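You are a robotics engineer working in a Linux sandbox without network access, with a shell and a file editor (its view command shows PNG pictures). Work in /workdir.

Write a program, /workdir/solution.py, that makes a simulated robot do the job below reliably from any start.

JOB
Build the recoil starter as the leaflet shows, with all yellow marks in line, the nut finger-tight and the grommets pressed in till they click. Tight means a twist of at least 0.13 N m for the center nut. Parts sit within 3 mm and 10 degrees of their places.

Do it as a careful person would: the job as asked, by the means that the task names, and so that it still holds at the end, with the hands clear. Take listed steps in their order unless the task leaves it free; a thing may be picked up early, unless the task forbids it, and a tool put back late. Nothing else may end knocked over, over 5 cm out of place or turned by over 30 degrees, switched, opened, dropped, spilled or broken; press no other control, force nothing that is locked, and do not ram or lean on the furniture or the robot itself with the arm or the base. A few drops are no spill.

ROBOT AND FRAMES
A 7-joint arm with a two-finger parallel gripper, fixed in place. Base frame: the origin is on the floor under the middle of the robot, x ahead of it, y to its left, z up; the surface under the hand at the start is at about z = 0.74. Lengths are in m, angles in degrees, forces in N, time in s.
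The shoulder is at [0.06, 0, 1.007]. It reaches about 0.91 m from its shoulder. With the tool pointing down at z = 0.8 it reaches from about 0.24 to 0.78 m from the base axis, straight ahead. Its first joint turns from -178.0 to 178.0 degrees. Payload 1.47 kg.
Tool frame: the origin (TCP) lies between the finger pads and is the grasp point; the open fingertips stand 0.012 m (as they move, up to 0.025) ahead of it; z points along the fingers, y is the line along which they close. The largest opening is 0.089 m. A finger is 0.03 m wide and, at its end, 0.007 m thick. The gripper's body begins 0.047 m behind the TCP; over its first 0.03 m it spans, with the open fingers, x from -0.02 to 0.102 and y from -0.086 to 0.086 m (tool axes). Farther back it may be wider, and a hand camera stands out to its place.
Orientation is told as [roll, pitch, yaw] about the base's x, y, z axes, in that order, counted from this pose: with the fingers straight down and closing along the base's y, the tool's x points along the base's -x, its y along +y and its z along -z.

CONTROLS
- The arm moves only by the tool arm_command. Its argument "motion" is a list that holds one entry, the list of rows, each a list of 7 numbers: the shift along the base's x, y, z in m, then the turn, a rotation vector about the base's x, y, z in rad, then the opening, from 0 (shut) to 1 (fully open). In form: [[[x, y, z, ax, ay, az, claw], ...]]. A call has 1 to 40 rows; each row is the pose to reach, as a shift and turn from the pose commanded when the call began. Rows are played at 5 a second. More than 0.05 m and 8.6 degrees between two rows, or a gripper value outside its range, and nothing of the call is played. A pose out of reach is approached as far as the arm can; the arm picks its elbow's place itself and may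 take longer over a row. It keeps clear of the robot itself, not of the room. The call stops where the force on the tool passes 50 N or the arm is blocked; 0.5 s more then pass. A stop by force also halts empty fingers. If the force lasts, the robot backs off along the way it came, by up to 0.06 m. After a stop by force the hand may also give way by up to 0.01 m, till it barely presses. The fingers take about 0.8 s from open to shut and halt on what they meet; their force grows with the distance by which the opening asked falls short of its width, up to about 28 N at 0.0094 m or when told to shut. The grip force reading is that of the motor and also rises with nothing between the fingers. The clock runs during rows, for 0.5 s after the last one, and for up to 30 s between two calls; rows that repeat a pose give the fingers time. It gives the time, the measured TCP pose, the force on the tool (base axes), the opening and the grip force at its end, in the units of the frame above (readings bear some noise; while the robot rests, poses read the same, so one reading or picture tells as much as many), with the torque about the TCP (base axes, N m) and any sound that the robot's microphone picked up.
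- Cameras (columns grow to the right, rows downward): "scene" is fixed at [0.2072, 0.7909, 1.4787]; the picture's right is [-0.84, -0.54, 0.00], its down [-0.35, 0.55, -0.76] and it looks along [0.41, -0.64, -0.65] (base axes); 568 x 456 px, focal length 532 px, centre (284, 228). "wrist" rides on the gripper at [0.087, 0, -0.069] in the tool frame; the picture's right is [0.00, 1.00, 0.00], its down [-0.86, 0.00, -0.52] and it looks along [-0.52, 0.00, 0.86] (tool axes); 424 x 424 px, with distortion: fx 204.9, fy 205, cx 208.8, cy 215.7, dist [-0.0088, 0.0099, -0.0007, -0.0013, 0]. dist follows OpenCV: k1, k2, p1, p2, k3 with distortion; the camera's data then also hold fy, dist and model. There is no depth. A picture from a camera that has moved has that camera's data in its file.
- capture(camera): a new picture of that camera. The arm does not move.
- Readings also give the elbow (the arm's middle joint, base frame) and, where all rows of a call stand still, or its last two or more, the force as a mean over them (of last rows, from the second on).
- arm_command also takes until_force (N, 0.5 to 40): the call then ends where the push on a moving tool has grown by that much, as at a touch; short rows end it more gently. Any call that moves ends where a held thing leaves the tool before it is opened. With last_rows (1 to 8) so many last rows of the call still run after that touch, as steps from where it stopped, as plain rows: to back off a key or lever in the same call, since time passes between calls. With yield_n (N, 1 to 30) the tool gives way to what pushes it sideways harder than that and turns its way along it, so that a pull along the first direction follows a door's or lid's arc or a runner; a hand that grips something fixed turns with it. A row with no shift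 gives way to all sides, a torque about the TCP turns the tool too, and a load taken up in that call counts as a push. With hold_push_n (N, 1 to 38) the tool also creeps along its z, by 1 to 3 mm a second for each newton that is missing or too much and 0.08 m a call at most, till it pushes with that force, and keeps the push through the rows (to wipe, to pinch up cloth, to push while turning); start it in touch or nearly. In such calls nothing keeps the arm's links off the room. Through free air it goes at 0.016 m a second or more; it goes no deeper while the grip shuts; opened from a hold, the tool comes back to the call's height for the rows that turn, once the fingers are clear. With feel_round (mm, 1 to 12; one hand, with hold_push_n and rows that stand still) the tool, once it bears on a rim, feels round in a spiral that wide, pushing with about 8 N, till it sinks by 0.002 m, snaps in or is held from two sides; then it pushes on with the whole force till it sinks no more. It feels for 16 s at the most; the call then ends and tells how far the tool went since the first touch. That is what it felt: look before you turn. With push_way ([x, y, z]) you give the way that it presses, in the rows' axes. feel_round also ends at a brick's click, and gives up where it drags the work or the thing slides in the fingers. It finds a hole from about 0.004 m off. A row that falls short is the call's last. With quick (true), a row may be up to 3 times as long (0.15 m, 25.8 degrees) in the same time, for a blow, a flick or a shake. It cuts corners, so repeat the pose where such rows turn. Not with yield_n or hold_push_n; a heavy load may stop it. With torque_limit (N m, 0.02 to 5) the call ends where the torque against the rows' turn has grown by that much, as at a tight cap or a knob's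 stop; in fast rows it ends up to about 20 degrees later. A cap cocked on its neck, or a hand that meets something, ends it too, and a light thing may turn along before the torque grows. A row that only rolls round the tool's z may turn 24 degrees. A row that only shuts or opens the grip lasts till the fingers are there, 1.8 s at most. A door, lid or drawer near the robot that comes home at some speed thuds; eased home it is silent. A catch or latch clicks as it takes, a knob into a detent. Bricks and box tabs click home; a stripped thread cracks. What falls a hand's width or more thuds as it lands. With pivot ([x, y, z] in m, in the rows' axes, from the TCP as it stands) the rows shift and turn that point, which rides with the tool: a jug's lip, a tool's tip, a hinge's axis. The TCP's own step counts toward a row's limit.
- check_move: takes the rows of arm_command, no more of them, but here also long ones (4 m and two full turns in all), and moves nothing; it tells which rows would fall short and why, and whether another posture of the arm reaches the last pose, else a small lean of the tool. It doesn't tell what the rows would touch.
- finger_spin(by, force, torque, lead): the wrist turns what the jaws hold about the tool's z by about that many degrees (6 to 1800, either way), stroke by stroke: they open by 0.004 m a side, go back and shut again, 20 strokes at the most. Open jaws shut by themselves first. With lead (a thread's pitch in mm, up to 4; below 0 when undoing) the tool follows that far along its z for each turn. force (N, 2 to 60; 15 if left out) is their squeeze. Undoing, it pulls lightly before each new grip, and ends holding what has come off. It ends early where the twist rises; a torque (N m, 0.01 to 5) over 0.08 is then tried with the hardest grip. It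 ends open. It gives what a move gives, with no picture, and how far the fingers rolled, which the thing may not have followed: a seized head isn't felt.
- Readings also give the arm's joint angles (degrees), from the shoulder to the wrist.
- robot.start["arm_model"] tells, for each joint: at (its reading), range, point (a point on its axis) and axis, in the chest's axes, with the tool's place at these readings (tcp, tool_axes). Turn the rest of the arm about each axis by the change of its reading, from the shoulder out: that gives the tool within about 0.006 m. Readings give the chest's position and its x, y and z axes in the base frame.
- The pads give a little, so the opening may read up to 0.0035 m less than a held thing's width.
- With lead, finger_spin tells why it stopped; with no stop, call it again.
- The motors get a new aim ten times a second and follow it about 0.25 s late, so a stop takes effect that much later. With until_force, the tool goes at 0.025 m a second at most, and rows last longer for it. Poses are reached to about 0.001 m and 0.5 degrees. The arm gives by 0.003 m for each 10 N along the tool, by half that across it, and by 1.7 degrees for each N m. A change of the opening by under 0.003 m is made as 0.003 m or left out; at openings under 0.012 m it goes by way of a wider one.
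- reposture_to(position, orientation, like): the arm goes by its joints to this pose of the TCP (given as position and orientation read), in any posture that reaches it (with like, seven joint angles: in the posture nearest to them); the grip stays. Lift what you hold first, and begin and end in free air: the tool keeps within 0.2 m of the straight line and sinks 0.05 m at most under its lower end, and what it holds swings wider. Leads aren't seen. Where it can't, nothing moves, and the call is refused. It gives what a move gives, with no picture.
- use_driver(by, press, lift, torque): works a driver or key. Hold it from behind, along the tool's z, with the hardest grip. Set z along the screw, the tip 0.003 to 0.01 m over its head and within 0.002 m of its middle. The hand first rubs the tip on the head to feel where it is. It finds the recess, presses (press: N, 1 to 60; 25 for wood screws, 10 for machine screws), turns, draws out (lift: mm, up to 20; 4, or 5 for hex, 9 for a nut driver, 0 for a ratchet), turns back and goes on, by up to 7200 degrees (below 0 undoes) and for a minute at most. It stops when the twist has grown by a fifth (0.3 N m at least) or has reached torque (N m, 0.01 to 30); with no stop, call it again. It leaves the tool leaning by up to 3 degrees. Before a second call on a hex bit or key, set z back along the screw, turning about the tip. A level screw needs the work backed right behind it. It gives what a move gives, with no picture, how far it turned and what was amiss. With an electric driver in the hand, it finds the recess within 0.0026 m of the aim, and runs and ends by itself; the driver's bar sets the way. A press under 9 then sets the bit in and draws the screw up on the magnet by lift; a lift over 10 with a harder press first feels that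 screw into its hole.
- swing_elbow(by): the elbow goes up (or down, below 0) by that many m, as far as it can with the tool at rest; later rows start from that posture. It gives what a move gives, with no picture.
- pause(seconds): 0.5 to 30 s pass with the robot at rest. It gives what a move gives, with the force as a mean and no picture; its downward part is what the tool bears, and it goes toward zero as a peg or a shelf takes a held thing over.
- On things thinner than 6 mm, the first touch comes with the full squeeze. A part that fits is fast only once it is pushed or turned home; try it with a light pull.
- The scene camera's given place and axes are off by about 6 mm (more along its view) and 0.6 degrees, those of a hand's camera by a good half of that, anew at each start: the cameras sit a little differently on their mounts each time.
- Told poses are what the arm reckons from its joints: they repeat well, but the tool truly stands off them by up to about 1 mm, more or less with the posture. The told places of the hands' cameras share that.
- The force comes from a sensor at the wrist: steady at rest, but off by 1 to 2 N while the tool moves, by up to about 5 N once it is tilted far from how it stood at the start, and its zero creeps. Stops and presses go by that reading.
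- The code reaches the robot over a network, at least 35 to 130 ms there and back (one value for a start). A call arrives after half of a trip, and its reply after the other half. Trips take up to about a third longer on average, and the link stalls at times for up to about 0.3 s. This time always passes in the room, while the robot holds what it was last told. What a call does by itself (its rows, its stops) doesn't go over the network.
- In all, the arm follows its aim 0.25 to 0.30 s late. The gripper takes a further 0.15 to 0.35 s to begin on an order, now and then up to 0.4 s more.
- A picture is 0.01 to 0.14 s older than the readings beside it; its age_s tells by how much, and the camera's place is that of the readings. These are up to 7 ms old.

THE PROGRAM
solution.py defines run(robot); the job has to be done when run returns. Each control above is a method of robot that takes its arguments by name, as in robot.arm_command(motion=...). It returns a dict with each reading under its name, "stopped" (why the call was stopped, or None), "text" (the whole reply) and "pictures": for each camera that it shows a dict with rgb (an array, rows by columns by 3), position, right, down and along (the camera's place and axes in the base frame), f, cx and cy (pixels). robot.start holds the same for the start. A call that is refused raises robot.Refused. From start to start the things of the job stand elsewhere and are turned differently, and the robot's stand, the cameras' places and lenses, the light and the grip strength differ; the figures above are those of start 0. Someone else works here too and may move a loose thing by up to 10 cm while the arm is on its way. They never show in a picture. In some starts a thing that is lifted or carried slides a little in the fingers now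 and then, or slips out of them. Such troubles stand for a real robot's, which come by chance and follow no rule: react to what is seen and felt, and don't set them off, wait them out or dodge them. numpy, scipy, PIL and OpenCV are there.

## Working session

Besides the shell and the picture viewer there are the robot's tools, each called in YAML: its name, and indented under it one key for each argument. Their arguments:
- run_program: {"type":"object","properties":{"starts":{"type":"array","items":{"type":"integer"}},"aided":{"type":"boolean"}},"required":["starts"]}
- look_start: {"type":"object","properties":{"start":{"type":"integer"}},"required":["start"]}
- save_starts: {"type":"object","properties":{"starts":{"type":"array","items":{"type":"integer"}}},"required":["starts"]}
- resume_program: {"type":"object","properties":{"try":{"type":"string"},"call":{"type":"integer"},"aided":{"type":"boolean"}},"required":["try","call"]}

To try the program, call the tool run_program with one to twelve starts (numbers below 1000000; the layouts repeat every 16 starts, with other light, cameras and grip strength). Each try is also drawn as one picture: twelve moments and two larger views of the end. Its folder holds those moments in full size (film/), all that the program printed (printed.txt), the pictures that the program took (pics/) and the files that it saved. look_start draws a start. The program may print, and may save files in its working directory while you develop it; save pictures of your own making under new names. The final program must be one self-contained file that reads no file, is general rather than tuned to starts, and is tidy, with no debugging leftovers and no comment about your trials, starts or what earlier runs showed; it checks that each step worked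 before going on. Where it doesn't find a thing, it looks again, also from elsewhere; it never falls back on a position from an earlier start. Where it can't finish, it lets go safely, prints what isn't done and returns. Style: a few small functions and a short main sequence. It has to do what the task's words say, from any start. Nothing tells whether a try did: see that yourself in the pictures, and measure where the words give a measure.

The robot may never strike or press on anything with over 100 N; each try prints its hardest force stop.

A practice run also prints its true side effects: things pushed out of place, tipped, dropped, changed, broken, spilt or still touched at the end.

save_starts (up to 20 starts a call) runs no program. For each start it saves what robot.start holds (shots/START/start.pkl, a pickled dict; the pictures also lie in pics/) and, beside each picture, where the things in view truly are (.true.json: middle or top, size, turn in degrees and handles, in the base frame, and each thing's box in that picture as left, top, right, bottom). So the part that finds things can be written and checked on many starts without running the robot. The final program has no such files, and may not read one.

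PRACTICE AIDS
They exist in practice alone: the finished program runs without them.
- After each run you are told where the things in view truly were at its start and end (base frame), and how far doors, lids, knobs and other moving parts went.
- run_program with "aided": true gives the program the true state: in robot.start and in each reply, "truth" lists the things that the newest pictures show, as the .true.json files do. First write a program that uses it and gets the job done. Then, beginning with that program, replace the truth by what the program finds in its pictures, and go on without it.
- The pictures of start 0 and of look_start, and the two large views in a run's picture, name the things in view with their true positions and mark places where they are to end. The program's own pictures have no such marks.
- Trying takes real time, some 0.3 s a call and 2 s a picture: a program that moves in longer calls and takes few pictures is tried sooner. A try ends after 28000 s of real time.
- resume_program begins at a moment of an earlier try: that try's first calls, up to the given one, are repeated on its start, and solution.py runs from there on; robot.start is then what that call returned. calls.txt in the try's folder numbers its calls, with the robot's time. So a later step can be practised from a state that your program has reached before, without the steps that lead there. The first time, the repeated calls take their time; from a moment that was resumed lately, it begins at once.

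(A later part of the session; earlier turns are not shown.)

```bash
cd /workdir; cat dev/p3_*.py dev/p4_*.py
```

```text
# ---------------------------------------------------------------- pictures

CAMERA = frame([0.087, 0, -0.069], turn("y", -31.18) @ turn("z", 90))
FLAT, UPRIGHT, ANY_WAY = (0, 1, 5), (0, 1, 2, 5), range(6)    # the directions in which a fit may move a pose


def reach_of_tips(width):
    """How far the fingertips stand ahead of the TCP at this opening."""
    return np.interp(width / MM, [18, 26, 35, 49, 62, 76, 89], [25.2, 25.1, 24.6, 23, 20.6, 17.1, 12.4]) * MM


class View:
    """A picture with the place that it was taken from."""

    def __init__(self, picture):
        self.image = picture["rgb"].astype(np.float32)
        self.focal = np.array([picture["f"], picture.get("fy", picture["f"])])
        self.centre = np.array([picture["cx"], picture["cy"]])
        self.dist = picture.get("dist", np.zeros(5))
        axes = np.column_stack([picture["right"], picture["down"], picture["along"]])
        self.camera = frame(picture["position"], Rotation.from_matrix(axes).as_matrix())
        self.clear = np.pad(np.ones_like(self.image[6:, 6:, 0], np.uint8), 3)
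        smooth = cv2.GaussianBlur(self.image, (0, 0), 0.8)
        self.slopes = [cv2.Sobel(smooth, -1, *d, scale=-0.125) for d in ((1, 0), (0, 1))]
        grey = cv2.GaussianBlur(np.log(self.image.mean(axis=2) + 8), (0, 0), 0.8)
        self.edges = np.hypot(cv2.Sobel(grey, -1, 1, 0), cv2.Sobel(grey, -1, 0, 1)) / 8

    def mount(self, tool, mount, width):
        """Put the camera at its true place on the tool, and blank out the gripper."""
        self.tool, self.camera, self.width = tool, tool @ mount, width
        self.clear[3:-3, 3:-3] = 1
        pad = [(-0.7, -0.5), (8, -0.5), (-0.7, 40), (12, 30)]
        linkage = [(0, 35), (12, 28), (45, 45), (0, 55), (70, 62)]
        for outline in (pad, linkage):
            for side in (1, -1):
                corners = [(x, side * (width / 2 + y * MM), reach_of_tips(width) - z * MM)
                           for x in (-0.0155, 0.0155) for y, z in outline]
                pixels = self.project(apply(tool, np.array(corners)))
                cv2.fillConvexPoly(self.clear, cv2.convexHull(np.rint(pixels).astype(np.int32)), 0)
        self.clear[int(self.project(apply(tool, np.array([0.026, 0, -0.044])))[1]):] = 0
        return self

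    def project(self, points, camera=None):
        camera = self.camera if camera is None else camera
        q = (points - camera[:3, 3]) @ camera[:3, :3]
        depth = np.maximum(q[..., 2], 1e-3)
        x, y = q[..., 0] / depth, q[..., 1] / depth
        k1, k2, p1, p2 = self.dist[:4]
        r = x * x + y * y
        k = 1 + k1 * r + k2 * r * r
        bent = [x * k + 2 * p1 * x * y + p2 * (r + 2 * x * x), y * k + p1 * (r + 2 * y * y) + 2 * p2 * x * y]
        return self.centre + self.focal * np.stack(bent, -1)

    def sample(self, pixels, image=None, mode=cv2.INTER_CUBIC):
        pixels = np.atleast_2d(pixels).astype(np.float32)
        pixels = pixels[None] if pixels.ndim == 2 else pixels
        return cv2.remap(self.image if image is None else image, pixels, None, mode)

    def sees(self, pixels):
        return self.sample(pixels, self.clear, cv2.INTER_NEAREST).reshape(pixels.shape[:-1]) > 0

    def tints(self, pixels):
        """Brightness, redness and blueness relative to the table top, which is the commonest grey."""
        colours = self.image[self.clear > 0]
        table = np.median(colours[colours.min(axis=1) >= 0.65 * colours.max(axis=1)], axis=0)
        logs = np.log((self.sample(pixels).clip(0) + 8) / (table + 8))
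        return np.dstack([logs.mean(axis=2), logs[..., 0] - logs[..., 1], logs[..., 2] - logs[..., 1]])

    def ground(self, z):
        """A square grid of points at height z that spans the picture, and the grid's pitch."""
        distance = (z - self.camera[2, 3]) / self.camera[2, 2]
        middle, pitch = self.camera[:3, 3] + distance * self.camera[:3, 2], 0.75 * distance / self.focal[0]
        return middle + square(320 * pitch, pitch).reshape(641, 641, 3), pitch


def shown_edges(shape, pose, view):
    """The shape's edge points that the view shows, with their pixels and their normals there."""
    sight = apply(np.linalg.inv(pose), view.camera[:3, 3]) - shape[:, 0]
    shape = shape[(np.sum(sight * shape[:, 2], axis=1) > 0) & (np.sum(sight * shape[:, 3], axis=1) <= 0)]
    pixels = view.project(apply(pose, shape[:, 0]))
    along = view.project(apply(pose, shape[:, 0] + 0.1 * MM * shape[:, 1])) - pixels
    across = np.c_[-along[:, 1], along[:, 0]] / np.linalg.norm(along, axis=1, keepdims=True)
    keep = view.sees(pixels) & view.sees(pixels + across) & view.sees(pixels - across)
    return shape[keep], pixels[keep], across[keep]


def trace(shape, pose, view, span):
    """Find each shown edge point in the picture, within span pixels of where it should be."""
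    shape, pixels, across = shown_edges(shape, pose, view)
    if len(shape) == 0:
        return shape[:, 0], pixels, across, np.zeros(0)
    offsets = np.arange(-span - 0.75, span + 0.76, 0.25)
    lines = pixels[:, None] + offsets[:, None] * across[:, None]
    sideways = 0.6 * across[:, None, ::-1] * [1, -1]
    profiles = sum(view.sample(lines + k * sideways) for k in (-1, 0, 1)) / 3
    drops, offsets = profiles[:, :-4] - profiles[:, 4:], offsets[2:-2]
    tones = shape[:, None, 4]
    strength = np.where(tones.any(axis=2), np.sum(drops * tones, axis=2), np.linalg.norm(drops, axis=2))
    before, middle, after = strength[:, :-2], strength[:, 1:-1], strength[:, 2:]
    crests = middle * (middle > before) * (middle >= after) * np.exp(-(offsets[1:-1] / span) ** 2)
    best = (np.arange(len(shape)), crests.argmax(axis=1))
    a, b, c = before[best], middle[best], after[best]
    found = offsets[1:-1][best[1]] + 0.125 * (a - c) / np.minimum(a - 2 * b + c, -1e-6)
    weight = np.clip((b - 3) / 12, 0, 1) * (crests[best] > 0)
    return shape[:, 0], pixels + np.clip(found, -span, span)[:, None] * across, across, weight


def misses(traced, pose, view, camera=None):
    points, pixels, across, _ = traced
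    return np.sum((view.project(apply(pose, points), camera) - pixels) * across, axis=1)


def fit(shape, pose, views, free, spans=(3, 2, 1.5, 1.5)):
    """Move the pose, in its free directions, till the shape's edges lie on those in the pictures.
    Returns the pose and the share of the edge points that agree with it."""
    unit = np.eye(6)[list(free)] * np.r_[[MM] * 3, [np.radians(2)] * 3]
    for span in spans:
        traces = [trace(shape, pose, view, span) for view in views]
        weight = np.concatenate([t[3] for t in traces])
        if np.count_nonzero(weight) < 12:
            return pose, 0.0

        def errors(x):
            moved = nudged(pose, x @ unit)
            return np.concatenate([misses(t, moved, v) for t, v in zip(traces, views)])

        x = np.zeros(len(unit))
        miss = errors(x)
        slope = np.column_stack([(errors(0.01 * e) - miss) / 0.01 for e in np.eye(len(unit))])
        for _ in range(8):
            trust = weight / (1 + ((miss + slope @ x) / (0.2 * span)) ** 2)
            x = np.linalg.solve(slope.T * trust @ slope + 0.02 * np.eye(len(x)), -slope.T * trust @ miss)
        pose = nudged(pose, x @ unit)
    return pose, float(np.mean(weight * (np.abs(miss + slope @ x) < 0.6)))


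def agreement(shape, pose, shifts, view):
    """How well the shape's edges suit the picture, for each of the shifts of its pose."""
    shown, _, across = shown_edges(shape, pose, view)
    if len(shown) < 12:
        return np.zeros(len(shifts))
    pixels, tones = view.project(apply(pose, shown[:, 0]) + shifts[:, None]), shown[:, 4]
    drops = sum(view.sample(pixels, s, cv2.INTER_LINEAR) * across[:, k, None] for k, s in enumerate(view.slopes))
    strength = np.where(tones.any(axis=1), np.sum(drops * tones, axis=2), np.linalg.norm(drops, axis=2))
    return np.mean(np.tanh(strength / 15), axis=1)


def ranked(shape, poses, shifts, views):
    """The poses, each with its best shift, in the order in which they suit the pictures."""
    scores = np.array([sum(agreement(shape, pose, shifts, view) for view in views) for pose in poses])
    return [frame(shifts[scores[k].argmax()]) @ poses[k] for k in np.argsort(-scores.max(axis=1))]


def match(shape, poses, shifts, view):
    return ranked(shape, poses, shifts, [view])[0]


def likeness(tints, colour):
    low, high = np.float32(colour)
    return np.clip(np.minimum(tints - low, high - tints) / np.float32([0.3, 0.1, 0.1]) + 0.5, 0, 1).min(axis=2)


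def band(inner, outer):
    """A filter that takes the mean over a ring, with radii in pixels."""
    size = int(outer) + 1
    radius = np.hypot(*np.mgrid[-size:size + 1, -size:size + 1])
    weights = np.clip(np.minimum(radius - (inner or -1), outer - radius) + 0.5, 0, 1)
    return np.float32(weights / weights.sum())


def peaks(scores, points, least, apart, most):
    """The best scores with their points, no two of them nearer than apart."""
    found = []
    while scores.max() > least and len(found) < most:
        point = points.reshape(-1, 3)[scores.argmax()]
        found.append((float(scores.max()), point))
        scores = scores * (np.linalg.norm((points - point)[..., :2], axis=-1) >= apart)
    return found


def ring_scores(looks, view, z):
    """How well the colours round each point of a grid at height z suit the looks."""
    grid, pitch = view.ground(z)
    pixels = view.project(grid)
    tints, seen = view.tints(pixels), view.sees(pixels).astype(np.float32)
    scores = np.ones_like(seen)
    for inner, outer, colour, wanted in looks:
        mean = band(inner * MM / pitch, outer * MM / pitch)
        suits = likeness(tints, colour) if wanted else 1 - likeness(tints, colour)
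        scores *= cv2.filter2D(suits * seen, -1, mean) / np.maximum(cv2.filter2D(seen, -1, mean), 0.7)
    return scores, grid


def spots(part, view, z):
    """Where the picture has the colours of a part that stands at height z, as scores and positions."""
    scores, grid = ring_scores(part.looks, view, z + part.height)
    return peaks(scores, grid - part.height * UP, 0.35, 1.5 * max(part.looks[0][1], 8) * MM, 7)

# ---------------------------------------------------------------- the arm

SHOULDER = np.array([0.06, 0, 1.007])
DOWN = np.diag([-1.0, 1.0, -1.0])
WIDEST = 0.0888
LOOKING_DOWN = 31


def pointing(yaw, tilt=0.0):
    """The tool's axes with the camera standing out toward yaw and the fingers leaning that way."""
    return turn("z", yaw) @ turn("y", -tilt) @ turn("x", 180)


def bearing(position):
    return np.degrees(np.arctan2(position[1] - SHOULDER[1], position[0] - SHOULDER[0]))


def reachable(pose, stretch=0.638):
    axis = pose[:3, 2]
    wrist = pose[:3, 3] - 0.247 * axis - SHOULDER
    aside = np.linalg.norm(np.cross(wrist, axis)) - 0.076
    return (np.linalg.norm(wrist[:2]) > 0.18 and np.hypot(wrist @ axis, aside) < stretch
            and abs(wrap(yaw_of(pose) - bearing(pose[:3, 3]))) < 155)


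def between(a, b, step):
    """Poses from a to b on a way round the shoulder, with the wrist turning so that it keeps off its stop."""
    sides = np.array([bearing(p[:3, 3]) for p in (a, b)])
    yaws = sides + wrap(np.array([yaw_of(a), yaw_of(b)]) - sides)
    near, far = (turn("z", -side) @ (p[:3, 3] - SHOULDER) for side, p in zip(sides, (a, b)))
    first, last = (turn("z", -yaw) @ p[:3, :3] for yaw, p in zip(yaws, (a, b)))
    lean = Rotation.from_matrix(last @ first.T).as_rotvec()
    length = np.hypot(np.linalg.norm(far - near), max(near[0], far[0]) * np.radians(np.ptp(sides)))
    count = max(1, length / step, np.hypot(np.ptp(yaws), np.degrees(np.linalg.norm(lean))) / 7.5)
    return [frame(SHOULDER + turn("z", sides @ [1 - k, k]) @ (near + k * (far - near)),
                  turn("z", yaws @ [1 - k, k]) @ Rotation.from_rotvec(k * lean).as_matrix() @ first)
            for k in np.linspace(0, 1, int(np.ceil(count)) + 1)[1:]]


def viewpoint(target, distance, yaw, tilt):
    """The tool's pose from which the camera has the target in its middle."""
    camera = frame([0, 0, 0], pointing(yaw, tilt)) @ CAMERA
    return frame(target - distance * camera[:3, 2] - camera[:3, 3], pointing(yaw, tilt))


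def overhead(target, distance=0.2, aside=0, tilt=LOOKING_DOWN):
    """The viewpoint in reach that comes nearest to the tilt, or None if the target is too far."""
    tilts = sorted(range(1, 54, 2), key=lambda other: abs(other - tilt))
    poses = (viewpoint(target, distance, bearing(target) + aside, other) for other in tilts)
    return next((pose for pose in poses if reachable(pose) and reachable(raised(pose, 0.03))), None)


class Hand:
    """Moves the tool to poses in the base frame and takes pictures from it."""

    def __init__(self, robot):
        self.robot, self.claw, self.mount = robot, 1.0, CAMERA
        self.note(robot.start)

    def note(self, reply):
        self.reply, self.width = reply, reply["grip_width"]
        self.aim = self.pose = frame(reply["position"], turn("xyz", reply["orientation"]) @ DOWN)
        return reply

    def at(self, pose):
        error = step_between(pose, self.pose)
        return np.linalg.norm(error[:3]) < 2 * MM and np.linalg.norm(error[3:]) < 0.03

    def play(self, poses, **options):
        """Pass through the poses. Tells whether that went without a stop."""
        rows = [[*map(float, step_between(self.aim, pose)), self.claw] for pose in poses]
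        stopped = self.note(self.robot.arm_command(motion=[rows], **options))["stopped"]
        if not stopped and self.at(poses[-1]):
            self.aim = nudged(poses[-1], 0.35 * step_between(poses[-1], self.pose))
        return not stopped

    def move(self, *goals, step=0.035, **options):
        """Go through the goals. Tells whether that went without a stop."""
        poses = [self.aim]
        for goal in goals:
            poses += between(poses[-1], goal, step)
        poses = poses[1:] + [poses[-1]] * 2
        while poses:
            turns = np.cumsum([np.linalg.norm(step_between(a, b)[3:]) for a, b in zip([self.aim] + poses, poses)])
            count = min(40, int(np.sum(turns < 2.9)))
            if not self.play(poses[:count], **options):
                return False
            poses = poses[count:]
        return True

    def go(self, *goals, **options):
        """A move through free air, which has to arrive."""
        for route in (goals, goals[-1:], goals[-1:]):
            if not self.move(*route, **options):
                raise Trouble(f"the arm {self.reply['stopped']}")
            if self.at(goals[-1]):
                return
        raise Trouble("the arm fell short of its goal")

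    def travel(self, goal, height, step=0.035):
        """Go up to the height, across, and down to the goal."""
        self.go(*[raised(p, height - p[2, 3]) for p in (self.aim, goal) if p[2, 3] < height - MM], goal, step=step)

    def feel(self, goal, force=5):
        """Go slowly toward the goal till something is touched. Tells whether the way was free."""
        return self.move(goal, step=0.005, until_force=force)

    def press(self, force, **options):
        """Push straight down with this force."""
        self.play([self.aim] * 8, hold_push_n=force, push_way=[0, 0, -1], **options)

    def open_to(self, width):
        self.claw = float(np.clip(width / WIDEST, 0, 1))
        self.play([self.aim] * 3)

    def crooked(self):
        angles = self.reply["joint angles"]
        return abs(angles[2]) > 35 or abs(angles[4]) > 60

    def reposture(self, position):
        """Point down at the position with the elbow up and the wrist in the middle of its range."""
        side = bearing(position)
        self.note(self.robot.reposture_to(position=position.tolist(), orientation=[0, 0, wrap(side + 180)],
                                          like=[side, 30, 0, 95, 0, 65, 0]))

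    def look(self):
        view = View(self.robot.capture(camera="wrist")["pictures"]["wrist"])
        return view.mount(frame(self.pose[:3, 3], view.camera[:3, :3] @ CAMERA[:3, :3].T), self.mount, self.width)
```

```bash
cd /workdir; cat dev/p5_*.py
```

```text
# ---------------------------------------------------------------- finding things

TABLE = 0.74
CLEAR = TABLE + FLOOR + STUD_TOP + 0.037    # height of the TCP at which the empty hand passes over everything
HIGH = CLEAR + 0.07
LEANING = 6


def sweep(hand, side, again=0):
    """Pictures of the table from above, round the bearing side; from other places each time again."""
    offsets, radius = [((22, 0, -24), 0.56), ((-40, -12, 12, 40), 0.5), ((60, 30, 5, -25, -60), 0.58)][again % 3]
    hand.claw = 1.0
    for offset in offsets:
        point = SHOULDER * [1, 1, 0] + turn("z", side + offset) @ [radius, 0, TABLE]
        hand.travel(viewpoint(point, 0.31, side + offset, LOOKING_DOWN + 3), CLEAR, step=0.04)
        yield hand.look()


def spot_housing(hand):
    """The rough middle of the housing, from the scene camera or else from a search with the hand."""
    def candidates(view):
        return [spot for spot in spots(HOUSING, view, TABLE + FLOOR) if spot[0] > 0.5 and overhead(spot[1]) is not None]

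    found = candidates(View(hand.robot.start["pictures"]["scene"]))
    hand.reposture(max(found, key=lambda spot: spot[0])[1] * [1, 1, 0] + HIGH * UP if found else hand.pose[:3, 3])
    if not found:
        found = [spot for again in (0, 2) for view in sweep(hand, 0, again) for spot in candidates(view)]
    if not found:
        raise Trouble("the housing was not found")
    return max(found, key=lambda spot: spot[0])[1]


def sight_housing(view):
    """The housing's pose in a picture from above, with x toward its yellow lugs."""
    found = spots(HOUSING, view, TABLE + FLOOR)
    if not found:
        raise Trouble("the housing was not found from above")
    grid, _ = view.ground(TABLE + FLOOR)
    pixels = view.project(grid)
    red = likeness(view.tints(pixels), RED) * (np.linalg.norm(grid - found[0][1], axis=2) < 0.11)
    middle = np.tensordot(red, grid, 2) / red.sum()
    yellow = (view.sample(pixels) @ [0, 1, -1]) * (np.linalg.norm(grid - middle, axis=2) < 0.055)
    lugs = np.mean(grid[yellow > 0.6 * yellow.max()], axis=0)
    guesses = [turned(level(middle + dz * MM * UP), range(0, 12, 2)) for dz in range(-30, 31, 10)]
    pose, _ = max((fit(SLOTS, match(SLOTS, guess, square(0.018, 1.5 * MM), view), [view], UPRIGHT) for guess in guesses),
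                  key=lambda found: found[1])
    toward = apply(np.linalg.inv(pose), lugs)
    slots = round(np.degrees(np.arctan2(toward[1], toward[0])) / 12) + np.array([-1, 0, 1])
    return max((fit(HOUSING.shape, p, [view], UPRIGHT) for p in turned(pose, 12 * slots)), key=lambda f: f[1])[0]


def calibrate(hand, middle):
    """Look at the housing from all round, to learn both its pose and the camera's place on the hand."""
    target, side = middle + RIM * UP, bearing(middle)
    hand.go(overhead(target, 0.24))
    view = hand.look()
    housing = sight_housing(view)
    along = view.camera[:3, 2] * (middle[2] - housing[2, 3]) / view.camera[2, 2]
    hand.mount, housing = np.linalg.inv(view.tool) @ frame(along) @ view.camera, frame(along) @ housing
    views = [view.mount(view.tool, hand.mount, view.width)]
    for yaw, tilt, distance in [(0, 55, 0.2), (-45, 20, 0.19), (-100, 0, 0.18), (0, 0, 0.18), (100, 0, 0.18),
                                (45, 20, 0.19)]:
        hand.go(viewpoint(housing[:3, 3] + RIM * UP, distance, side + yaw, tilt))
        views.append(hand.look())
    fits = [fit(HOUSING.shape, match(HOUSING.shape, turned(housing, (-2, 0, 2)), square(0.012), view), [view], UPRIGHT)
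            for view in views]
    traces = [(trace(HOUSING.shape, pose, view, 1.5), view) for view, (pose, share) in zip(views, fits) if share > 0.6]
    if len(traces) < 5:
        raise Trouble("the housing could not be measured")

    def solution(x):
        return hand.mount @ nudged(np.eye(4), x[:6]), nudged(housing, np.r_[x[6:9], 0, 0, x[9]])

    def errors(x):
        mount, pose = solution(x)
        return np.concatenate([misses(t, pose, view, view.tool @ mount) * t[3] for t, view in traces])

    hand.mount, housing = solution(least_squares(errors, np.zeros(10), loss="cauchy", f_scale=0.4, x_scale=MM).x)
    log('cal', [round(f[1], 2) for f in fits], ms(step_between(CAMERA, hand.mount)), ps(housing))
    return housing


def sightings(part, view):
    """The parts of this kind that a picture from above shows, as scores and poses."""
    found = []
    for score, position in spots(part, view, TABLE + 5 * MM):
        pose = match(part.shape, [level(position)], square(0.007), view)
        if part.period:
            pose = match(part.shape, turned(pose, range(0, part.period, 3)), square(MM), view)
        fitted, share = fit(part.shape, pose, [view], UPRIGHT)
        found.append((score * share, fitted) if -0.025 < fitted[2, 3] - pose[2, 3] < 0.06 else (score * share / 2, pose))
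    return found


def triangulate(part, pose, views):
    """The part's pose from a picture from above, where it was seen at pose, and from slanting ones after it."""
    ray = views[0].camera[:3, 3] - pose[:3, 3]
    shifts = np.concatenate([square(MM) + k * MM * ray / ray[2] for k in range(-24, 25)])
    pose, share = fit(part.shape, match(part.shape, [pose], shifts, views[-1]), views, UPRIGHT)
    leans = [nudged(pose, np.r_[0, 0, 0, turn("z", yaw)[0] * 0.35]) for yaw in range(0, 360, 60)]
    leaning, better = max((fit(part.shape, p, views, ANY_WAY) for p in [pose] + leans), key=lambda f: f[1])
    log('  tri', ps(pose), round(share, 2), 'lean', ps(leaning), round(better, 2))
    if tilt_of(leaning) > LEANING and better > share + 0.1:
        pose = leaning
    if min(fit(part.shape, pose, [view], FLAT, (1.5,))[1] for view in views) < 0.35 or pose[2, 3] < TABLE - 4 * MM:
        raise Trouble(f"the {part.name} is not where it was seen")
    if part is PAWL:
        log('  mirror', [round(fit(part.body, p, views, UPRIGHT)[1], 2) for p in (pose, part.overturned(pose))])
    if part is PAWL and np.diff([fit(part.body, p, views, UPRIGHT)[1] for p in (pose, part.overturned(pose))]) > 0:
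        raise Trouble(f"the {part.name} lies upside down")
    return pose


def changes(part, before, after, middle):
    """Where something of the part's size has come or gone between two sweeps, as scores and positions."""
    pitch, near = 1.5 * MM, np.ones((3, 3))
    grids = np.array([(middle * [1, 1, 0] + z * UP + square(280 * pitch, pitch)).reshape(561, 561, 3)
                      for z in TABLE + np.arange(5, 66, 6) * MM])
    scores = []
    for grid in grids:
        change, count = 0, 0
        for views in zip(before, after):
            pixels = [view.project(grid) for view in views]
            old, new = (view.tints(p) for view, p in zip(views, pixels))
            seen = views[0].sees(pixels[0]) & views[1].sees(pixels[1])
            excess = np.maximum(new - cv2.dilate(old, near), cv2.erode(old, near) - new).max(axis=2)
            change, count = change + seen * np.clip((excess - 0.07) / 0.15, 0, 1), count + seen
        scores.append(cv2.filter2D(change / np.maximum(count, 1.5), -1, band(0, part.radius / pitch)))
    return peaks(np.array(scores), grids, 0.08, 1.5 * part.radius + 0.01, 4)


def examine(hand, part, position):
    """Look from several sides at a part that may lie in any way. Gives the share of its edges that were found,
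    its pose and the picture from above."""
    hand.claw, views = 1.0, []
    for aside, tilt in [(0, LOOKING_DOWN), (-60, 0), (0, 0), (60, 0)]:
        if (pose := overhead(position, 0.2, aside, tilt)) is not None:
            hand.travel(pose, CLEAR)
            views.append(hand.look())
    return (*tumbled(part, position, views), views[0])


def tumbled(part, position, views):
    """The pose near the position, at any attitude, that suits the pictures best, after its share of found edges."""
    body = part.body - np.outer([1, 0, 0, 0, 0], part.middle)
    spins = range(0, part.period, 30) if part in (PAWL, NUT) else [0]
    tilts = np.degrees(np.arccos(np.linspace(0.99, 0.6 if part in (PULLEY, RETAINER) else -0.99, 100)))
    poses = [frame(position, turn("zyz", [spin, tilt, 137.5 * k])) for k, tilt in enumerate(tilts) for spin in spins]
    guesses = ranked(body[::len(body) // 120], poses, cube(7 * MM + part.radius / 8, 2 * MM), views)[:40]
    pose, share = max((fit(body, guess, views, ANY_WAY) for guess in guesses), key=lambda found: found[1])
    if part.period:
        pose, share = fit(body, ranked(body, turned(pose, range(0, part.period, 3)), square(0), views)[0], views, ANY_WAY)
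    pose = pose @ frame(-part.middle)
    return share, part.overturned(pose) if part.two_sided and tilt_of(pose) > 90 else pose


class Bench:
    """What is known of the table: the housing, the parts built into it, and pictures of the rest."""

    def __init__(self, hand):
        self.hand, self.built = hand, []
        self.housing = calibrate(hand, spot_housing(hand))
        self.views, self.visited = [], []

    def survey(self, again=0):
        self.straighten()
        self.views, self.visited = list(sweep(self.hand, bearing(self.housing[:3, 3]), again)), []
        return self.views

    def straighten(self):
        """Undo the drift of the arm's posture, high over the housing."""
        if self.hand.crooked():
            position = self.housing[:3, 3] * [1, 1, 0] + HIGH * UP
            self.hand.travel(frame(position, pointing(bearing(position))), CLEAR)
            self.hand.reposture(position)

    def loose(self, part, view, least):
        """The sightings of this kind of part that score well enough, are in reach and are not built in."""
        return [(score, pose) for score, pose in sightings(part, view)
                if score > least and overhead(pose[:3, 3]) is not None
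                and all(gap(pose, seat.pose) > 8 * MM for seat in self.built if seat.part is part)]

    def inspect(self, part, guess):
        """Look down on the guess, and follow the part if it lies aside. Gives its pose and the picture."""
        self.hand.claw = 1.0
        for _ in range(3):
            self.hand.travel(overhead(guess[:3, 3] * [1, 1, 0] + (TABLE + 0.015) * UP), CLEAR, step=0.04)
            view = self.hand.look()
            found = self.loose(part, view, 0.3)
            log('  seen', part.name, [(round(s, 2), ps(p)) for s, p in found])
            if not found:
                return None
            pose = max(found, key=lambda seen: seen[0] - 2 * gap(seen[1], guess))[1]
            if gap(pose, guess) < 0.03:
                return pose, view
            guess = pose
        return None

    def find(self, part, hint=None):
        """A loose part of this kind, looked for at the hint, then where the surveys show one."""
        found = hint is not None and self.inspect(part, hint)
        for again in range(4):
            if again and not found:
                self.survey(again - 1)
            seen = [] if found else [seen for view in self.views for seen in self.loose(part, view, 0.15)]
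            for _, guess in sorted(seen, key=lambda seen: -seen[0]):
                if not found and all(gap(guess, place) > 0.025 for kind, place in self.visited if kind is part):
                    found = self.inspect(part, guess)
                    self.visited.append((part, found[0] if found else guess))
            if found:
                return found
        raise Trouble(f"no loose {part.name} was found")



    def find_stray(self, part, hint, before):
        """A part in any attitude, looked for where the table differs from the pictures before, and at the hint.
        Gives its pose and a picture from above, or None."""
        found = changes(part, before, self.survey(), self.housing[:3, 3])
        log('  changes', [(round(s, 2), np.round(p * 1000).astype(int).tolist()) for s, p in found])
        places = [place for _, place in found]
        if hint is not None:
            last = apply(hint, part.middle)
            places = [place for place in places if np.linalg.norm(place - last) > 6 * MM] + [last]
        best = 0.4, None
        for place in places:
            if best[0] < 0.55 and overhead(place) is not None:
                share, pose, view = examine(self.hand, part, place)
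                log('  stray', ps(pose), round(share, 2))
                if share > best[0] and all(gap(pose, seat.pose) > 8 * MM for seat in self.built if seat.part is part):
                    best = share, (pose, view)
        return best[1]

    def free_spot(self):
        """The barest place on the table among those where the hand can lean far both ways."""
        side, views = bearing(self.housing[:3, 3]), self.survey(2)

        def mess(spot):
            pixels = [view.project(spot + square(0.1, 2 * MM)) for view in views]
            return min((np.sqrt(np.mean(view.sample(p, view.edges) ** 2)) for view, p in zip(views, pixels)
                        if view.sees(p).mean() > 0.97), default=1) + 0.01 * gap(level(spot), self.housing)

        spots = [SHOULDER * [1, 1, 0] + turn("z", side + aside) @ [0.49, 0, TABLE] for aside in range(-75, 76, 5)]
        log('  mess', [round(mess(s) * 1000) for s in spots])
        return min(spots, key=mess)
```

```bash
cd /workdir; cat dev/p6_*.py; cat dev/log.py dev/drop.py dev/rec.py
```

```text
# ---------------------------------------------------------------- taking a part

PLAY = 5 * MM       # room between each open finger and the part
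HOVER = 0.03
CORNER = 11 * MM    # from the middle of a fingertip to where its corner holds


@dataclass
class Seat:
    part: Part
    place: np.ndarray           # where the part belongs
    entry: float                # height over that at which it meets its post, pin or hole
    slack: float = 4.5 * MM     # height from which it may be let go
    carrier: "Seat" = None      # the seat of the turning part that this seat is on
    seen: np.ndarray = None     # where the part was last seen

    @property
    def pose(self):
        """Where the seat is now."""
        return self.carrier.seen @ np.linalg.inv(self.carrier.place) @ self.place if self.carrier else self.place


def grip_pose(part, pose, yaw, tilt, shift):
    """The tool's pose at the part, with the fingers shifted along their width."""
    axes, lean = pointing(yaw, tilt), np.radians(tilt)
    tips = pose[:3, 3] + turn("z", yaw) @ [shift * np.cos(lean), 0, part.tips + 15 * MM * abs(np.sin(lean))]
    return frame(tips - reach_of_tips(part.width) * axes[:, 2], axes)


def grips(part, pose):
    """The yaws and shifts with which the part can be held. One that leans is taken from its low side."""
    shifts = (0, -10 * MM, 10 * MM) if part is WASHER else (0,)
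    if tilt_of(pose) > LEANING:
        downhill = np.degrees(np.arctan2(pose[1, 2], pose[0, 2]))
        return [(downhill, shifts[-1]), (downhill + 180, -shifts[-1])]
    if part.period and part is not PULLEY:
        return [(yaw_of(pose) + yaw, 0) for yaw in range(0, 360, 60 if part is NUT else 180)]
    return [(bearing(pose[:3, 3]) + yaw, shift) for yaw in range(-90, 91, 10) for shift in shifts]


def clutter(part, grip, view):
    """How much the picture shows where the fingertips would go."""
    points = np.array([(x * MM, side * (part.width / 2 + y * MM), reach_of_tips(part.width))
                       for x in range(-16, 17) for y in range(3, 14) for side in (1, -1)])
    return np.sqrt(np.mean(view.sample(view.project(apply(grip, points)), view.edges) ** 2))


def in_reach(grip):
    return reachable(grip) and reachable(raised(grip, 0.1))


def seated_tool(held, seat):
    """The tool's pose that puts the held part in its seat, or None if the arm can't do that."""
    side = bearing(seat.pose[:3, 3])
    poses = turned(seat.pose, [0] if seat.part.period == 360 else range(0, 360, 5))
    tools = [tool for tool in poses @ np.linalg.inv(held) if reachable(tool) and reachable(raised(tool, 0.07))]
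    return min(tools, key=lambda tool: abs(wrap(yaw_of(tool) - side)), default=None)


def grip_cost(part, pose, yaw, shift, view, failed):
    """The cost of a grip: for things near the fingers, and for being like grips that failed."""
    grip = grip_pose(part, pose, yaw, 0, shift)
    repeats = sum(np.cos(np.radians(yaw - yaw_of(other))) ** 4 for other in failed if gap(grip, other) < 0.025)
    return clutter(part, grip, view) + 0.05 * repeats + 0.00004 * abs(wrap(yaw - bearing(pose[:3, 3])))


def plan_grip(seat, pose, view, failed):
    """The best grip that reaches both the part and its seat. A washer that is off its bar takes leaning fingers."""
    part, plans = seat.part, []
    lying = part is WASHER and any(gap(pose, other) < 0.025 for other in failed) and tilt_of(pose) < LEANING
    for yaw, shift in grips(part, pose):
        for tilt in range(14 if lying else 0, 46):
            tool = grip_pose(part, pose, yaw, tilt, 13 * MM if lying else shift or min(1, tilt / 12) * CORNER)
            if in_reach(tool):
                if seated_tool(np.linalg.inv(tool) @ pose, seat) is not None:
                    plans.append((grip_cost(part, pose, yaw, shift, view, failed) + 0.002 * tilt + abs(shift) / 2, tool))
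                break
    if not plans:
        failed.append(pose)
        raise Trouble(f"the {part.name} can't be gripped as it lies")
    return min(plans, key=lambda plan: plan[0])[1]


def holds(hand, part):
    return -3 * MM < hand.width - part.width < 2 * MM


def hover(hand, part, grip):
    hand.claw = min(1, (part.width + 2 * PLAY) / WIDEST)
    hand.travel(raised(grip, max(HOVER, CLEAR - grip[2, 3])), CLEAR)
    hand.feel(raised(grip, HOVER))


def grasp(hand, part, grip, failed):
    """Go down to the grip and shut the fingers; a grip that does not take is added to the failed ones."""
    failed.append(grip)
    hand.go(raised(grip, max(HOVER - 5 * MM, hand.aim[2, 3] - grip[2, 3])), step=0.01)
    if not hand.feel(grip):
        if hand.pose[2, 3] - grip[2, 3] > max(2.5 * MM, 2 * MM - part.tips):
            raise Trouble(f"something is in the way of the fingers at the {part.name}")
        if part is WASHER and tilt_of(grip) < 170:
            hand.press(8)
    hand.open_to(part.width - 12 * MM)
    log('  grip', ps(grip), f'w {hand.width} of {part.width:.4f}', ms(step_between(grip, hand.pose)))
    if not holds(hand, part):
        raise Trouble(f"the {part.name} was missed")
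    failed.pop()


def pick(hand, seat, above, failed):
    """Grip the part that was seen from above. Gives its pose in the tool's frame."""
    part, views = seat.part, [above]
    grip = raised(plan_grip(seat, seat.seen, above, failed), max(0, TABLE - seat.seen[2, 3]))
    for _ in range(2):
        hover(hand, part, grip)
        views.append(hand.look())
        seat.seen = triangulate(part, seat.seen, views)
        grip = plan_grip(seat, seat.seen, above, failed)
        if abs(wrap(yaw_of(grip) - yaw_of(hand.pose))) < 25 and tilt_of(seat.seen) < LEANING:
            break
    grasp(hand, part, grip, failed)
    held = np.linalg.inv(hand.look().tool) @ seat.seen
    held[1, 3] = 0
    return held


def release(hand, part):
    hand.open_to(part.width + 2 * PLAY - 2 * MM)
    hand.move(raised(hand.aim, HOVER), step=0.01)


# ---------------------------------------------------------------- righting a part that has fallen

def lump_at(part, pose, yaw):
    """The part as the fingers meet it at this yaw: its width, the place for the tips, and how askew they touch."""
    points, closing = apply(pose, part.body[:, 0]), turn("z", yaw)[:, 1]
    handle = points[part.body[:, 0, 2] > part.tips - MM]
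    across = handle @ closing
    left, right = (handle[abs(across - end) < 0.7 * MM].mean(axis=0) for end in (across.min(), across.max()))
    place = (left + right) / 2
    place[2] = max(points[:, 2].min() + 1.5 * MM, place[2] - 7 * MM)
    return replace(part, width=np.ptp(across), tips=0), level(place), angle_between(right - left, closing)


def set_down_pose(part, held, width, spot):
    """The tool's pose that sets the held part on the spot as upright as can be, and how far it falls from there."""
    tilt = 20 + wrap(np.degrees(np.arctan2(held[0, 2], -held[2, 2])) - 20)
    tool = frame([0, 0, 0], pointing(bearing(spot), np.clip(tilt, -35, 75)))
    foot = apply(tool @ held, part.body[:, 0])[:, 2].min()
    lowest = min(foot, *apply(tool, np.array([(x, 0, reach_of_tips(width)) for x in (-0.015, 0.015)]))[:, 2])
    return frame(spot - apply(tool @ held, part.middle) * [1, 1, 0] - lowest * UP) @ tool, foot - lowest


def plan_righting(part, pose, view, spot, failed):
    """The best grip for a part in any attitude, as the fingers meet it, and the pose that sets it on the spot."""
    in_the_open, plans = gap(pose, level(spot)) < 0.04, []
    approach = -pose[:3, 2] if tilt_of(pose) < 35 else -UP
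    for yaw in range(0, 360, 5):
        lump, place, askew = lump_at(part, pose, yaw)
        cost = grip_cost(lump, place, yaw, 0, view, failed) + 0.003 * max(0, askew - 8) + (lump.width > 0.07)
        for tilt, shift in [(0, 0)] + [(tilt, np.copysign(CORNER, tilt)) for tilt in (-35, -20, -10, 0, 10, 20, 30, 45)]:
            grip = grip_pose(lump, place, yaw, tilt, shift)
            if in_reach(grip) and (tilt > -35 or in_the_open and abs(wrap(yaw - bearing(spot))) < 45):
                held = np.linalg.inv(grip) @ pose
                tool, fall = set_down_pose(part, held, lump.width, spot)
                slant = angle_between(grip[:3, 2], approach) * (0.0001 if in_the_open else 0.002)
                plans.append((cost + slant + 0.0006 * tilt_of(tool @ held) + 2 * fall + abs(shift) / 2, lump, grip, tool))
    if not plans:
        raise Trouble(f"the {part.name} lies out of reach")
    return min(plans, key=lambda plan: plan[0])[1:]


def right(hand, part, pose, view, spot, failed):
    """Bring a part to the spot and turn it toward upright. Gives the pose in which it was let go."""
    lump, grip, tool = plan_righting(part, pose, view, spot, failed)
    log('  right', ps(grip), '->', ps(tool), 'part', ps(tool @ np.linalg.inv(grip) @ pose))
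    try:
        hover(hand, lump, grip)
        grasp(hand, lump, grip, failed)
        hand.go(raised(hand.aim, 0.015), step=0.005)
        hand.travel(raised(tool, 0.025), HIGH - 0.02 if gap(grip, tool) > 0.06 else CLEAR - 0.03, step=0.025)
        hand.feel(raised(tool, -5 * MM), force=3)
        return hand.pose @ np.linalg.inv(grip) @ pose
    finally:
        release(hand, lump)


def recover(hand, bench, seat, before, failed):
    """Look for a part after a mishap, and right it if it lies badly. Gives its pose and a picture, or None."""
    part, spot = seat.part, None
    found = bench.find_stray(part, seat.seen, before)
    for _ in range(5):
        if found is None:
            return None
        seat.seen, view = found
        stuck = sum(gap(seat.seen, grip) < 0.025 for grip in failed) >= (4 if part is WASHER else 2)
        if tilt_of(seat.seen) < (30 if part.two_sided else 10) and not stuck:
            return level(seat.seen[:3, 3], yaw_of(seat.seen)), view
        spot = bench.free_spot() if spot is None else spot
        seat.seen = right(hand, part, seat.seen, view, spot, failed)
        found = bench.find_stray(part, seat.seen, before)
    raise Trouble(f"the {part.name} could not be turned upright")


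# ---------------------------------------------------------------- fitting a part

def regard(hand, part, held):
    """The part's pose in the tool's frame, measured anew in case it has slid down or turned in the fingers."""
    view = hand.look()
    pose = view.tool @ held
    guess = match(part.shape, turned(pose, range(-8, 9, 2) if part.period else [0]), np.outer(np.arange(-10, 5), UP * MM), view)
    slid, share = fit(part.shape, guess, [view], (2, 5) if part.period else (2,))
    free, best = fit(part.shape, slid, [view], FLAT)
    log('  hand', hand.width, ms(step_between(pose, slid)), round(share, 2), ms(step_between(slid, free)), round(best, 2))
    if not holds(hand, part) or share < 0.15:
        raise Trouble(f"the {part.name} does not sit right in the fingers")
    return np.linalg.inv(view.tool) @ slid


def clicked(hand):
    return any(sound in str(hand.reply.get("heard")) for sound in ("snap", "click"))


def height_over(hand, held, seat):
    return (hand.pose @ held)[2, 3] - seat.pose[2, 3]


def carry(hand, held, seat):
    """Lift the part and bring it over its seat."""
    hand.go(raised(hand.aim, 0.015), step=0.005)
    tool = seated_tool(held, seat)
    if tool is None:
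        raise Trouble(f"the {seat.part.name} can't be brought to its seat as it is held")
    hand.travel(raised(tool, seat.entry + 0.012), tool[2, 3] - seat.pose[2, 3] + CLEAR - 0.022, step=0.025)


def lower(hand, held, seat):
    """Let the part down into its seat, feeling for it where it catches. Gives its pose in the tool's frame."""
    part = seat.part
    for twist in [0] if seat.carrier else [0, 3, -3]:
        held = regard(hand, part, held)
        yaw = yaw_of(seat.pose) + twist if part.period == 360 else yaw_of(hand.pose @ held)
        tool = level(seat.pose[:3, 3], yaw) @ np.linalg.inv(held)
        hand.go(raised(tool, seat.entry + 5 * MM), step=0.01)
        hand.feel(raised(tool, -4 * MM))
        log('  down', ms(step_between(tool, hand.pose)), hand.width, hand.reply['ft_force'], hand.reply.get('heard'))
        for _ in range(2):
            if height_over(hand, held, seat) > seat.slack - MM:
                hand.press(8, feel_round=4)
                log('  felt', ms(step_between(tool, hand.pose)), hand.width, hand.reply.get('heard'), hand.reply['stopped'][17:60] if hand.reply['stopped'] else None)
        if part is GROMMET and height_over(hand, held, seat) < seat.slack and not clicked(hand):
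            hand.press(33)
            log('  press', ms(step_between(tool, hand.pose)), hand.width, hand.reply.get('heard'), hand.reply['ft_force'])
        if not holds(hand, part):
            raise Trouble(f"the {part.name} left the fingers")
        if height_over(hand, held, seat) < seat.slack and (clicked(hand) or part is not GROMMET):
            return held
        hand.go(raised(hand.aim, seat.entry + 8 * MM - height_over(hand, held, seat)), step=0.005)
    raise Trouble(f"the {part.name} does not go into its seat")


def align(hand, held, seat):
    """With the pawl on its pin, turn the pulley back in line with the marks."""
    pose = hand.pose @ held
    if gap(pose, seat.place) > 1.5 * MM:
        hand.feel(raised(seat.place, pose[2, 3] - seat.place[2, 3]) @ np.linalg.inv(held))
        log('  align', ms(step_between(seat.place, hand.pose @ held)), hand.reply['stopped'])


def tighten(hand, held, seat):
    """Spin the nut down till it is tight, with the tool's axis on that of the stud."""
    nut = hand.pose @ held
    if np.linalg.norm(held[:2, 3]) > 2 * MM or tilt_of(hand.pose) < 178:
        hand.open_to(NUT.width + 2 * PLAY)
        hand.go(grip_pose(NUT, nut, yaw_of(hand.pose), 0, 0), step=0.005)
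        held = np.linalg.inv(hand.pose) @ nut
    for _ in range(7):
        reply = hand.note(hand.robot.finger_spin(by=1800, force=15, torque=0.2, lead=1.25))
        log('  spin', round(1000 * height_over(hand, held, seat), 1), reply.get('fingers rolled'), reply['stopped'], reply.get('heard'))
        if reply["stopped"]:
            break
    if "torque asked" not in str(reply["stopped"]) or height_over(hand, held, seat) > 4 * MM:
        raise Trouble("the center nut did not come tight")


def review(hand, seat):
    """A picture of the seat from above, which also tells how the pulley has turned if the seat is on it."""
    hand.claw = 1.0
    hand.travel(raised(overhead(seat.pose[:3, 3] * [1, 1, 0] + (TABLE + 0.025) * UP), 0.01), CLEAR)
    view = hand.look()
    if seat.carrier:
        pose = match(PULLEY.shape, turned(seat.carrier.seen, range(-30, 31)), square(MM), view)
        seat.carrier.seen, share = fit(PULLEY.shape, pose, [view], FLAT)
        log('  pulley', ms(step_between(seat.carrier.place, seat.carrier.seen)), round(share, 2))
    return view


def in_place(seat):
    """Whether the part was last seen in its seat."""
    error = step_between(seat.pose, seat.seen)
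    return np.linalg.norm(error[:3]) < 3.5 * MM and (seat.part.period != 360 or abs(error[5]) < np.radians(7))


def check(hand, seat):
    """Make sure from two sides that the part sits in its seat."""
    part, aslant, above = seat.part, hand.look(), review(hand, seat)
    pose = match(part.shape, [seat.pose], square(0.002), above)
    seat.seen, share = fit(part.shape, pose, [above, aslant], UPRIGHT)
    log('  check', ms(step_between(seat.pose, seat.seen)), round(share, 2))
    if share < 0.35 or not in_place(seat):
        raise Trouble(f"the {part.name} is not in its seat")


def put_back(hand, part, source):
    """Set a held part down where it was taken."""
    height = max(source[2, 3] + 0.09, CLEAR)
    hand.move(raised(hand.aim, max(0, height - hand.aim[2, 3])), raised(source, height - source[2, 3]), step=0.025)
    hand.feel(source)


def build_in(hand, seat, above, failed):
    """Take the part and fit it. The hand ends empty whatever happens."""
    part = seat.part
    try:
        held = pick(hand, seat, above, failed)
        source = hand.aim
        try:
            if part is not NUT or gap(seat.seen, seat.pose) > 3 * MM:
                carry(hand, held, seat)
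                held = lower(hand, held, seat)
        except Trouble:
            log('!! lost', ps(hand.pose), hand.width, hand.reply.get('heard'))
            hand.open_to(part.width - 12 * MM)
            if holds(hand, part):
                put_back(hand, part, source)
            raise
        seat.seen = seat.pose
        if seat.carrier:
            align(hand, held, seat)
        if part is NUT:
            tighten(hand, held, seat)
    finally:
        release(hand, part)
    if part not in (NUT, GROMMET):
        check(hand, seat)


def install(hand, bench, seat):
    """Find a part and build it in, starting afresh after each mishap."""
    part, before, failed = seat.part, bench.survey(), []
    for again in range(8):
        log('==', part.name, hand.reply['time_s'], np.round(hand.reply['joint angles']).astype(int).tolist())
        try:
            if again and seat.carrier:
                review(hand, seat)
            seat.seen, above = again and recover(hand, bench, seat, before, failed) or bench.find(part, seat.seen)
            if part in (NUT, GROMMET) or not in_place(seat):
                build_in(hand, seat, above, failed)
            bench.built.append(seat)
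            return
        except Trouble as trouble:
            log('!!', trouble, ps(hand.pose), hand.width, hand.reply.get('heard'))
            print(f"{part.name}: {trouble}")
    raise Trouble(f"the {part.name} could not be fitted")


# ---------------------------------------------------------------- the job

def seats(housing):
    """The seats of all parts, in the leaflet's order."""
    def on_post(part, height, slack=4.5 * MM):
        return Seat(part, raised(housing, height), STUD_TOP - height, slack)

    pulley = on_post(PULLEY, 12.3 * MM)
    pawls = [Seat(PAWL, pin @ level([PIN_RADIUS, 0, 0], 90), 9 * MM, carrier=pulley)
             for pin in turned(raised(pulley.place, 13 * MM), PIN_ANGLES)]
    grommets = [Seat(GROMMET, ear @ level([EAR_RADIUS, 0, 0]), 8 * MM)
                for ear in turned(raised(housing, RIM - 7.5 * MM), EAR_ANGLES)]
    return [on_post(CASSETTE, 0), pulley, *pawls, on_post(SPRING, 36.5 * MM), on_post(RETAINER, 39.3 * MM),
            on_post(WASHER, 49.2 * MM, 9.5 * MM), on_post(NUT, 51 * MM, 10 * MM), *grommets]


def run(robot):
    hand = Hand(robot)
    try:
        bench = Bench(hand)
        for seat in seats(bench.housing):
            install(hand, bench, seat)
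        print("The recoil starter is built.")
    except (Trouble, robot.Refused) as trouble:
        print(f"Not done: {trouble}.")
    hand.move(raised(hand.aim, max(0, HIGH - hand.aim[2, 3])))
def ps(T): return f'[{T[0,3]*1000:.1f} {T[1,3]*1000:.1f} {T[2,3]*1000:.1f} y{yaw_of(T):.1f} t{tilt_of(T):.1f}]'
def ms(s): return '(' + ' '.join(f'{x:.1f}' for x in np.r_[s[:3]*1000, np.degrees(s[3:])]) + ')'
_LOG = []
def log(*a):
    _LOG.append(f"{len(_REC.log) - 1 if '_REC' in globals() else ''} " + ' '.join(map(str, a)))
    if '_REC' not in globals(): print(_LOG[-1])


# ---- practice hook: let parts fall during the carry
import random as _random
_D = dict(armed=False, done=set(), rng=None, n=0)
_play, _carry, _install, _examine = Hand.play, carry, install, examine
def _truth(reply):
    T = reply.get('truth') or []
    return T['things'] if isinstance(T, dict) else T
def _dplay(s, poses, **o):
    if _D['armed'] and len(poses) > 7:
        _D['armed'] = False
        k = _D['rng'].randint(3, len(poses) - 2); claw = s.claw; wide = (s.width + 0.012) / WIDEST
        poses = (poses + [poses[-1]] * 3)[:k + 3][:40]
        rows = [[*map(float, step_between(s.aim, p)), claw if i < k - 2 else wide] for i, p in enumerate(poses)]
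        s.note(s.robot.arm_command(motion=[rows]))
        _play(s, [s.aim] * 3)
        s.reply['stopped'] = 'hook'
        return False
    return _play(s, poses, **o)
Hand.play = _dplay
def carry(hand, held, seat):
    if id(seat) not in _D['done'] and _D['n'] in _D['which']:
        _D['done'].add(id(seat)); _D['armed'] = True
    _carry(hand, held, seat)
_survey = Bench.survey
def _dsurvey(s, again=0):
    views = _survey(s, again)
    T = {str(t['centre']) + f"t{t['tilt']}" for n, k, r in _REC.log[-7:] if n == 'capture' for t in _truth(r) if t['name'] == _D['part'].name}
    if not again and _D.get('started'): log('  TRUE', *sorted(T))
    _D['started'] = True
    return views
Bench.survey = _dsurvey
def install(hand, bench, seat):
    if _D['rng'] is None:
        _D['rng'] = _random.Random(int(hand.robot.start['pictures']['scene']['rgb'].sum()))
        _D['which'] = WHICH(_D['rng'])
    _D['n'] += 1; _D['part'] = seat.part; _D['started'] = False
    _install(hand, bench, seat)
WHICH = lambda r: [r.choice([1, 2]), r.choice([3, 4, 5]), r.choice([6, 7, 7, 8, 9]), r.choice([10, 11, 12])]


import pickle as _pickle, traceback as _tb
class _Rec:
    def __init__(s, robot):
        s._r = robot; s.start = robot.start; s.Refused = robot.Refused; s.log = [('start', {}, dict(robot.start))]
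    def __getattr__(s, name):
        def call(**kw):
            rep = getattr(s._r, name)(**kw); keep = dict(rep)
            if name == 'capture':
                keep['pictures'] = {c: {**{k: v for k, v in p.items() if k != 'rgb'}, 'png': cv2.imencode('.png', p['rgb'])[1]} for c, p in rep['pictures'].items()}
            else: keep.pop('pictures', None)
            s.log.append((name, kw, keep)); return rep
        return call
_run = run
_init = Hand.__init__
def _hinit(s, robot):
    _init(s, robot); globals()['_HAND'] = s
Hand.__init__ = _hinit
def run(robot):
    r = _Rec(robot); globals()['_REC'] = r
    try: _run(r)
    except Exception: log('CRASH', _tb.format_exc()); raise
    finally:
        r.log[0][1]['mount'] = _HAND.mount
        _pickle.dump(r.log, open('log.pkl', 'wb')); open('notes.txt', 'w').write('\n'.join(_LOG) + '\n')
```

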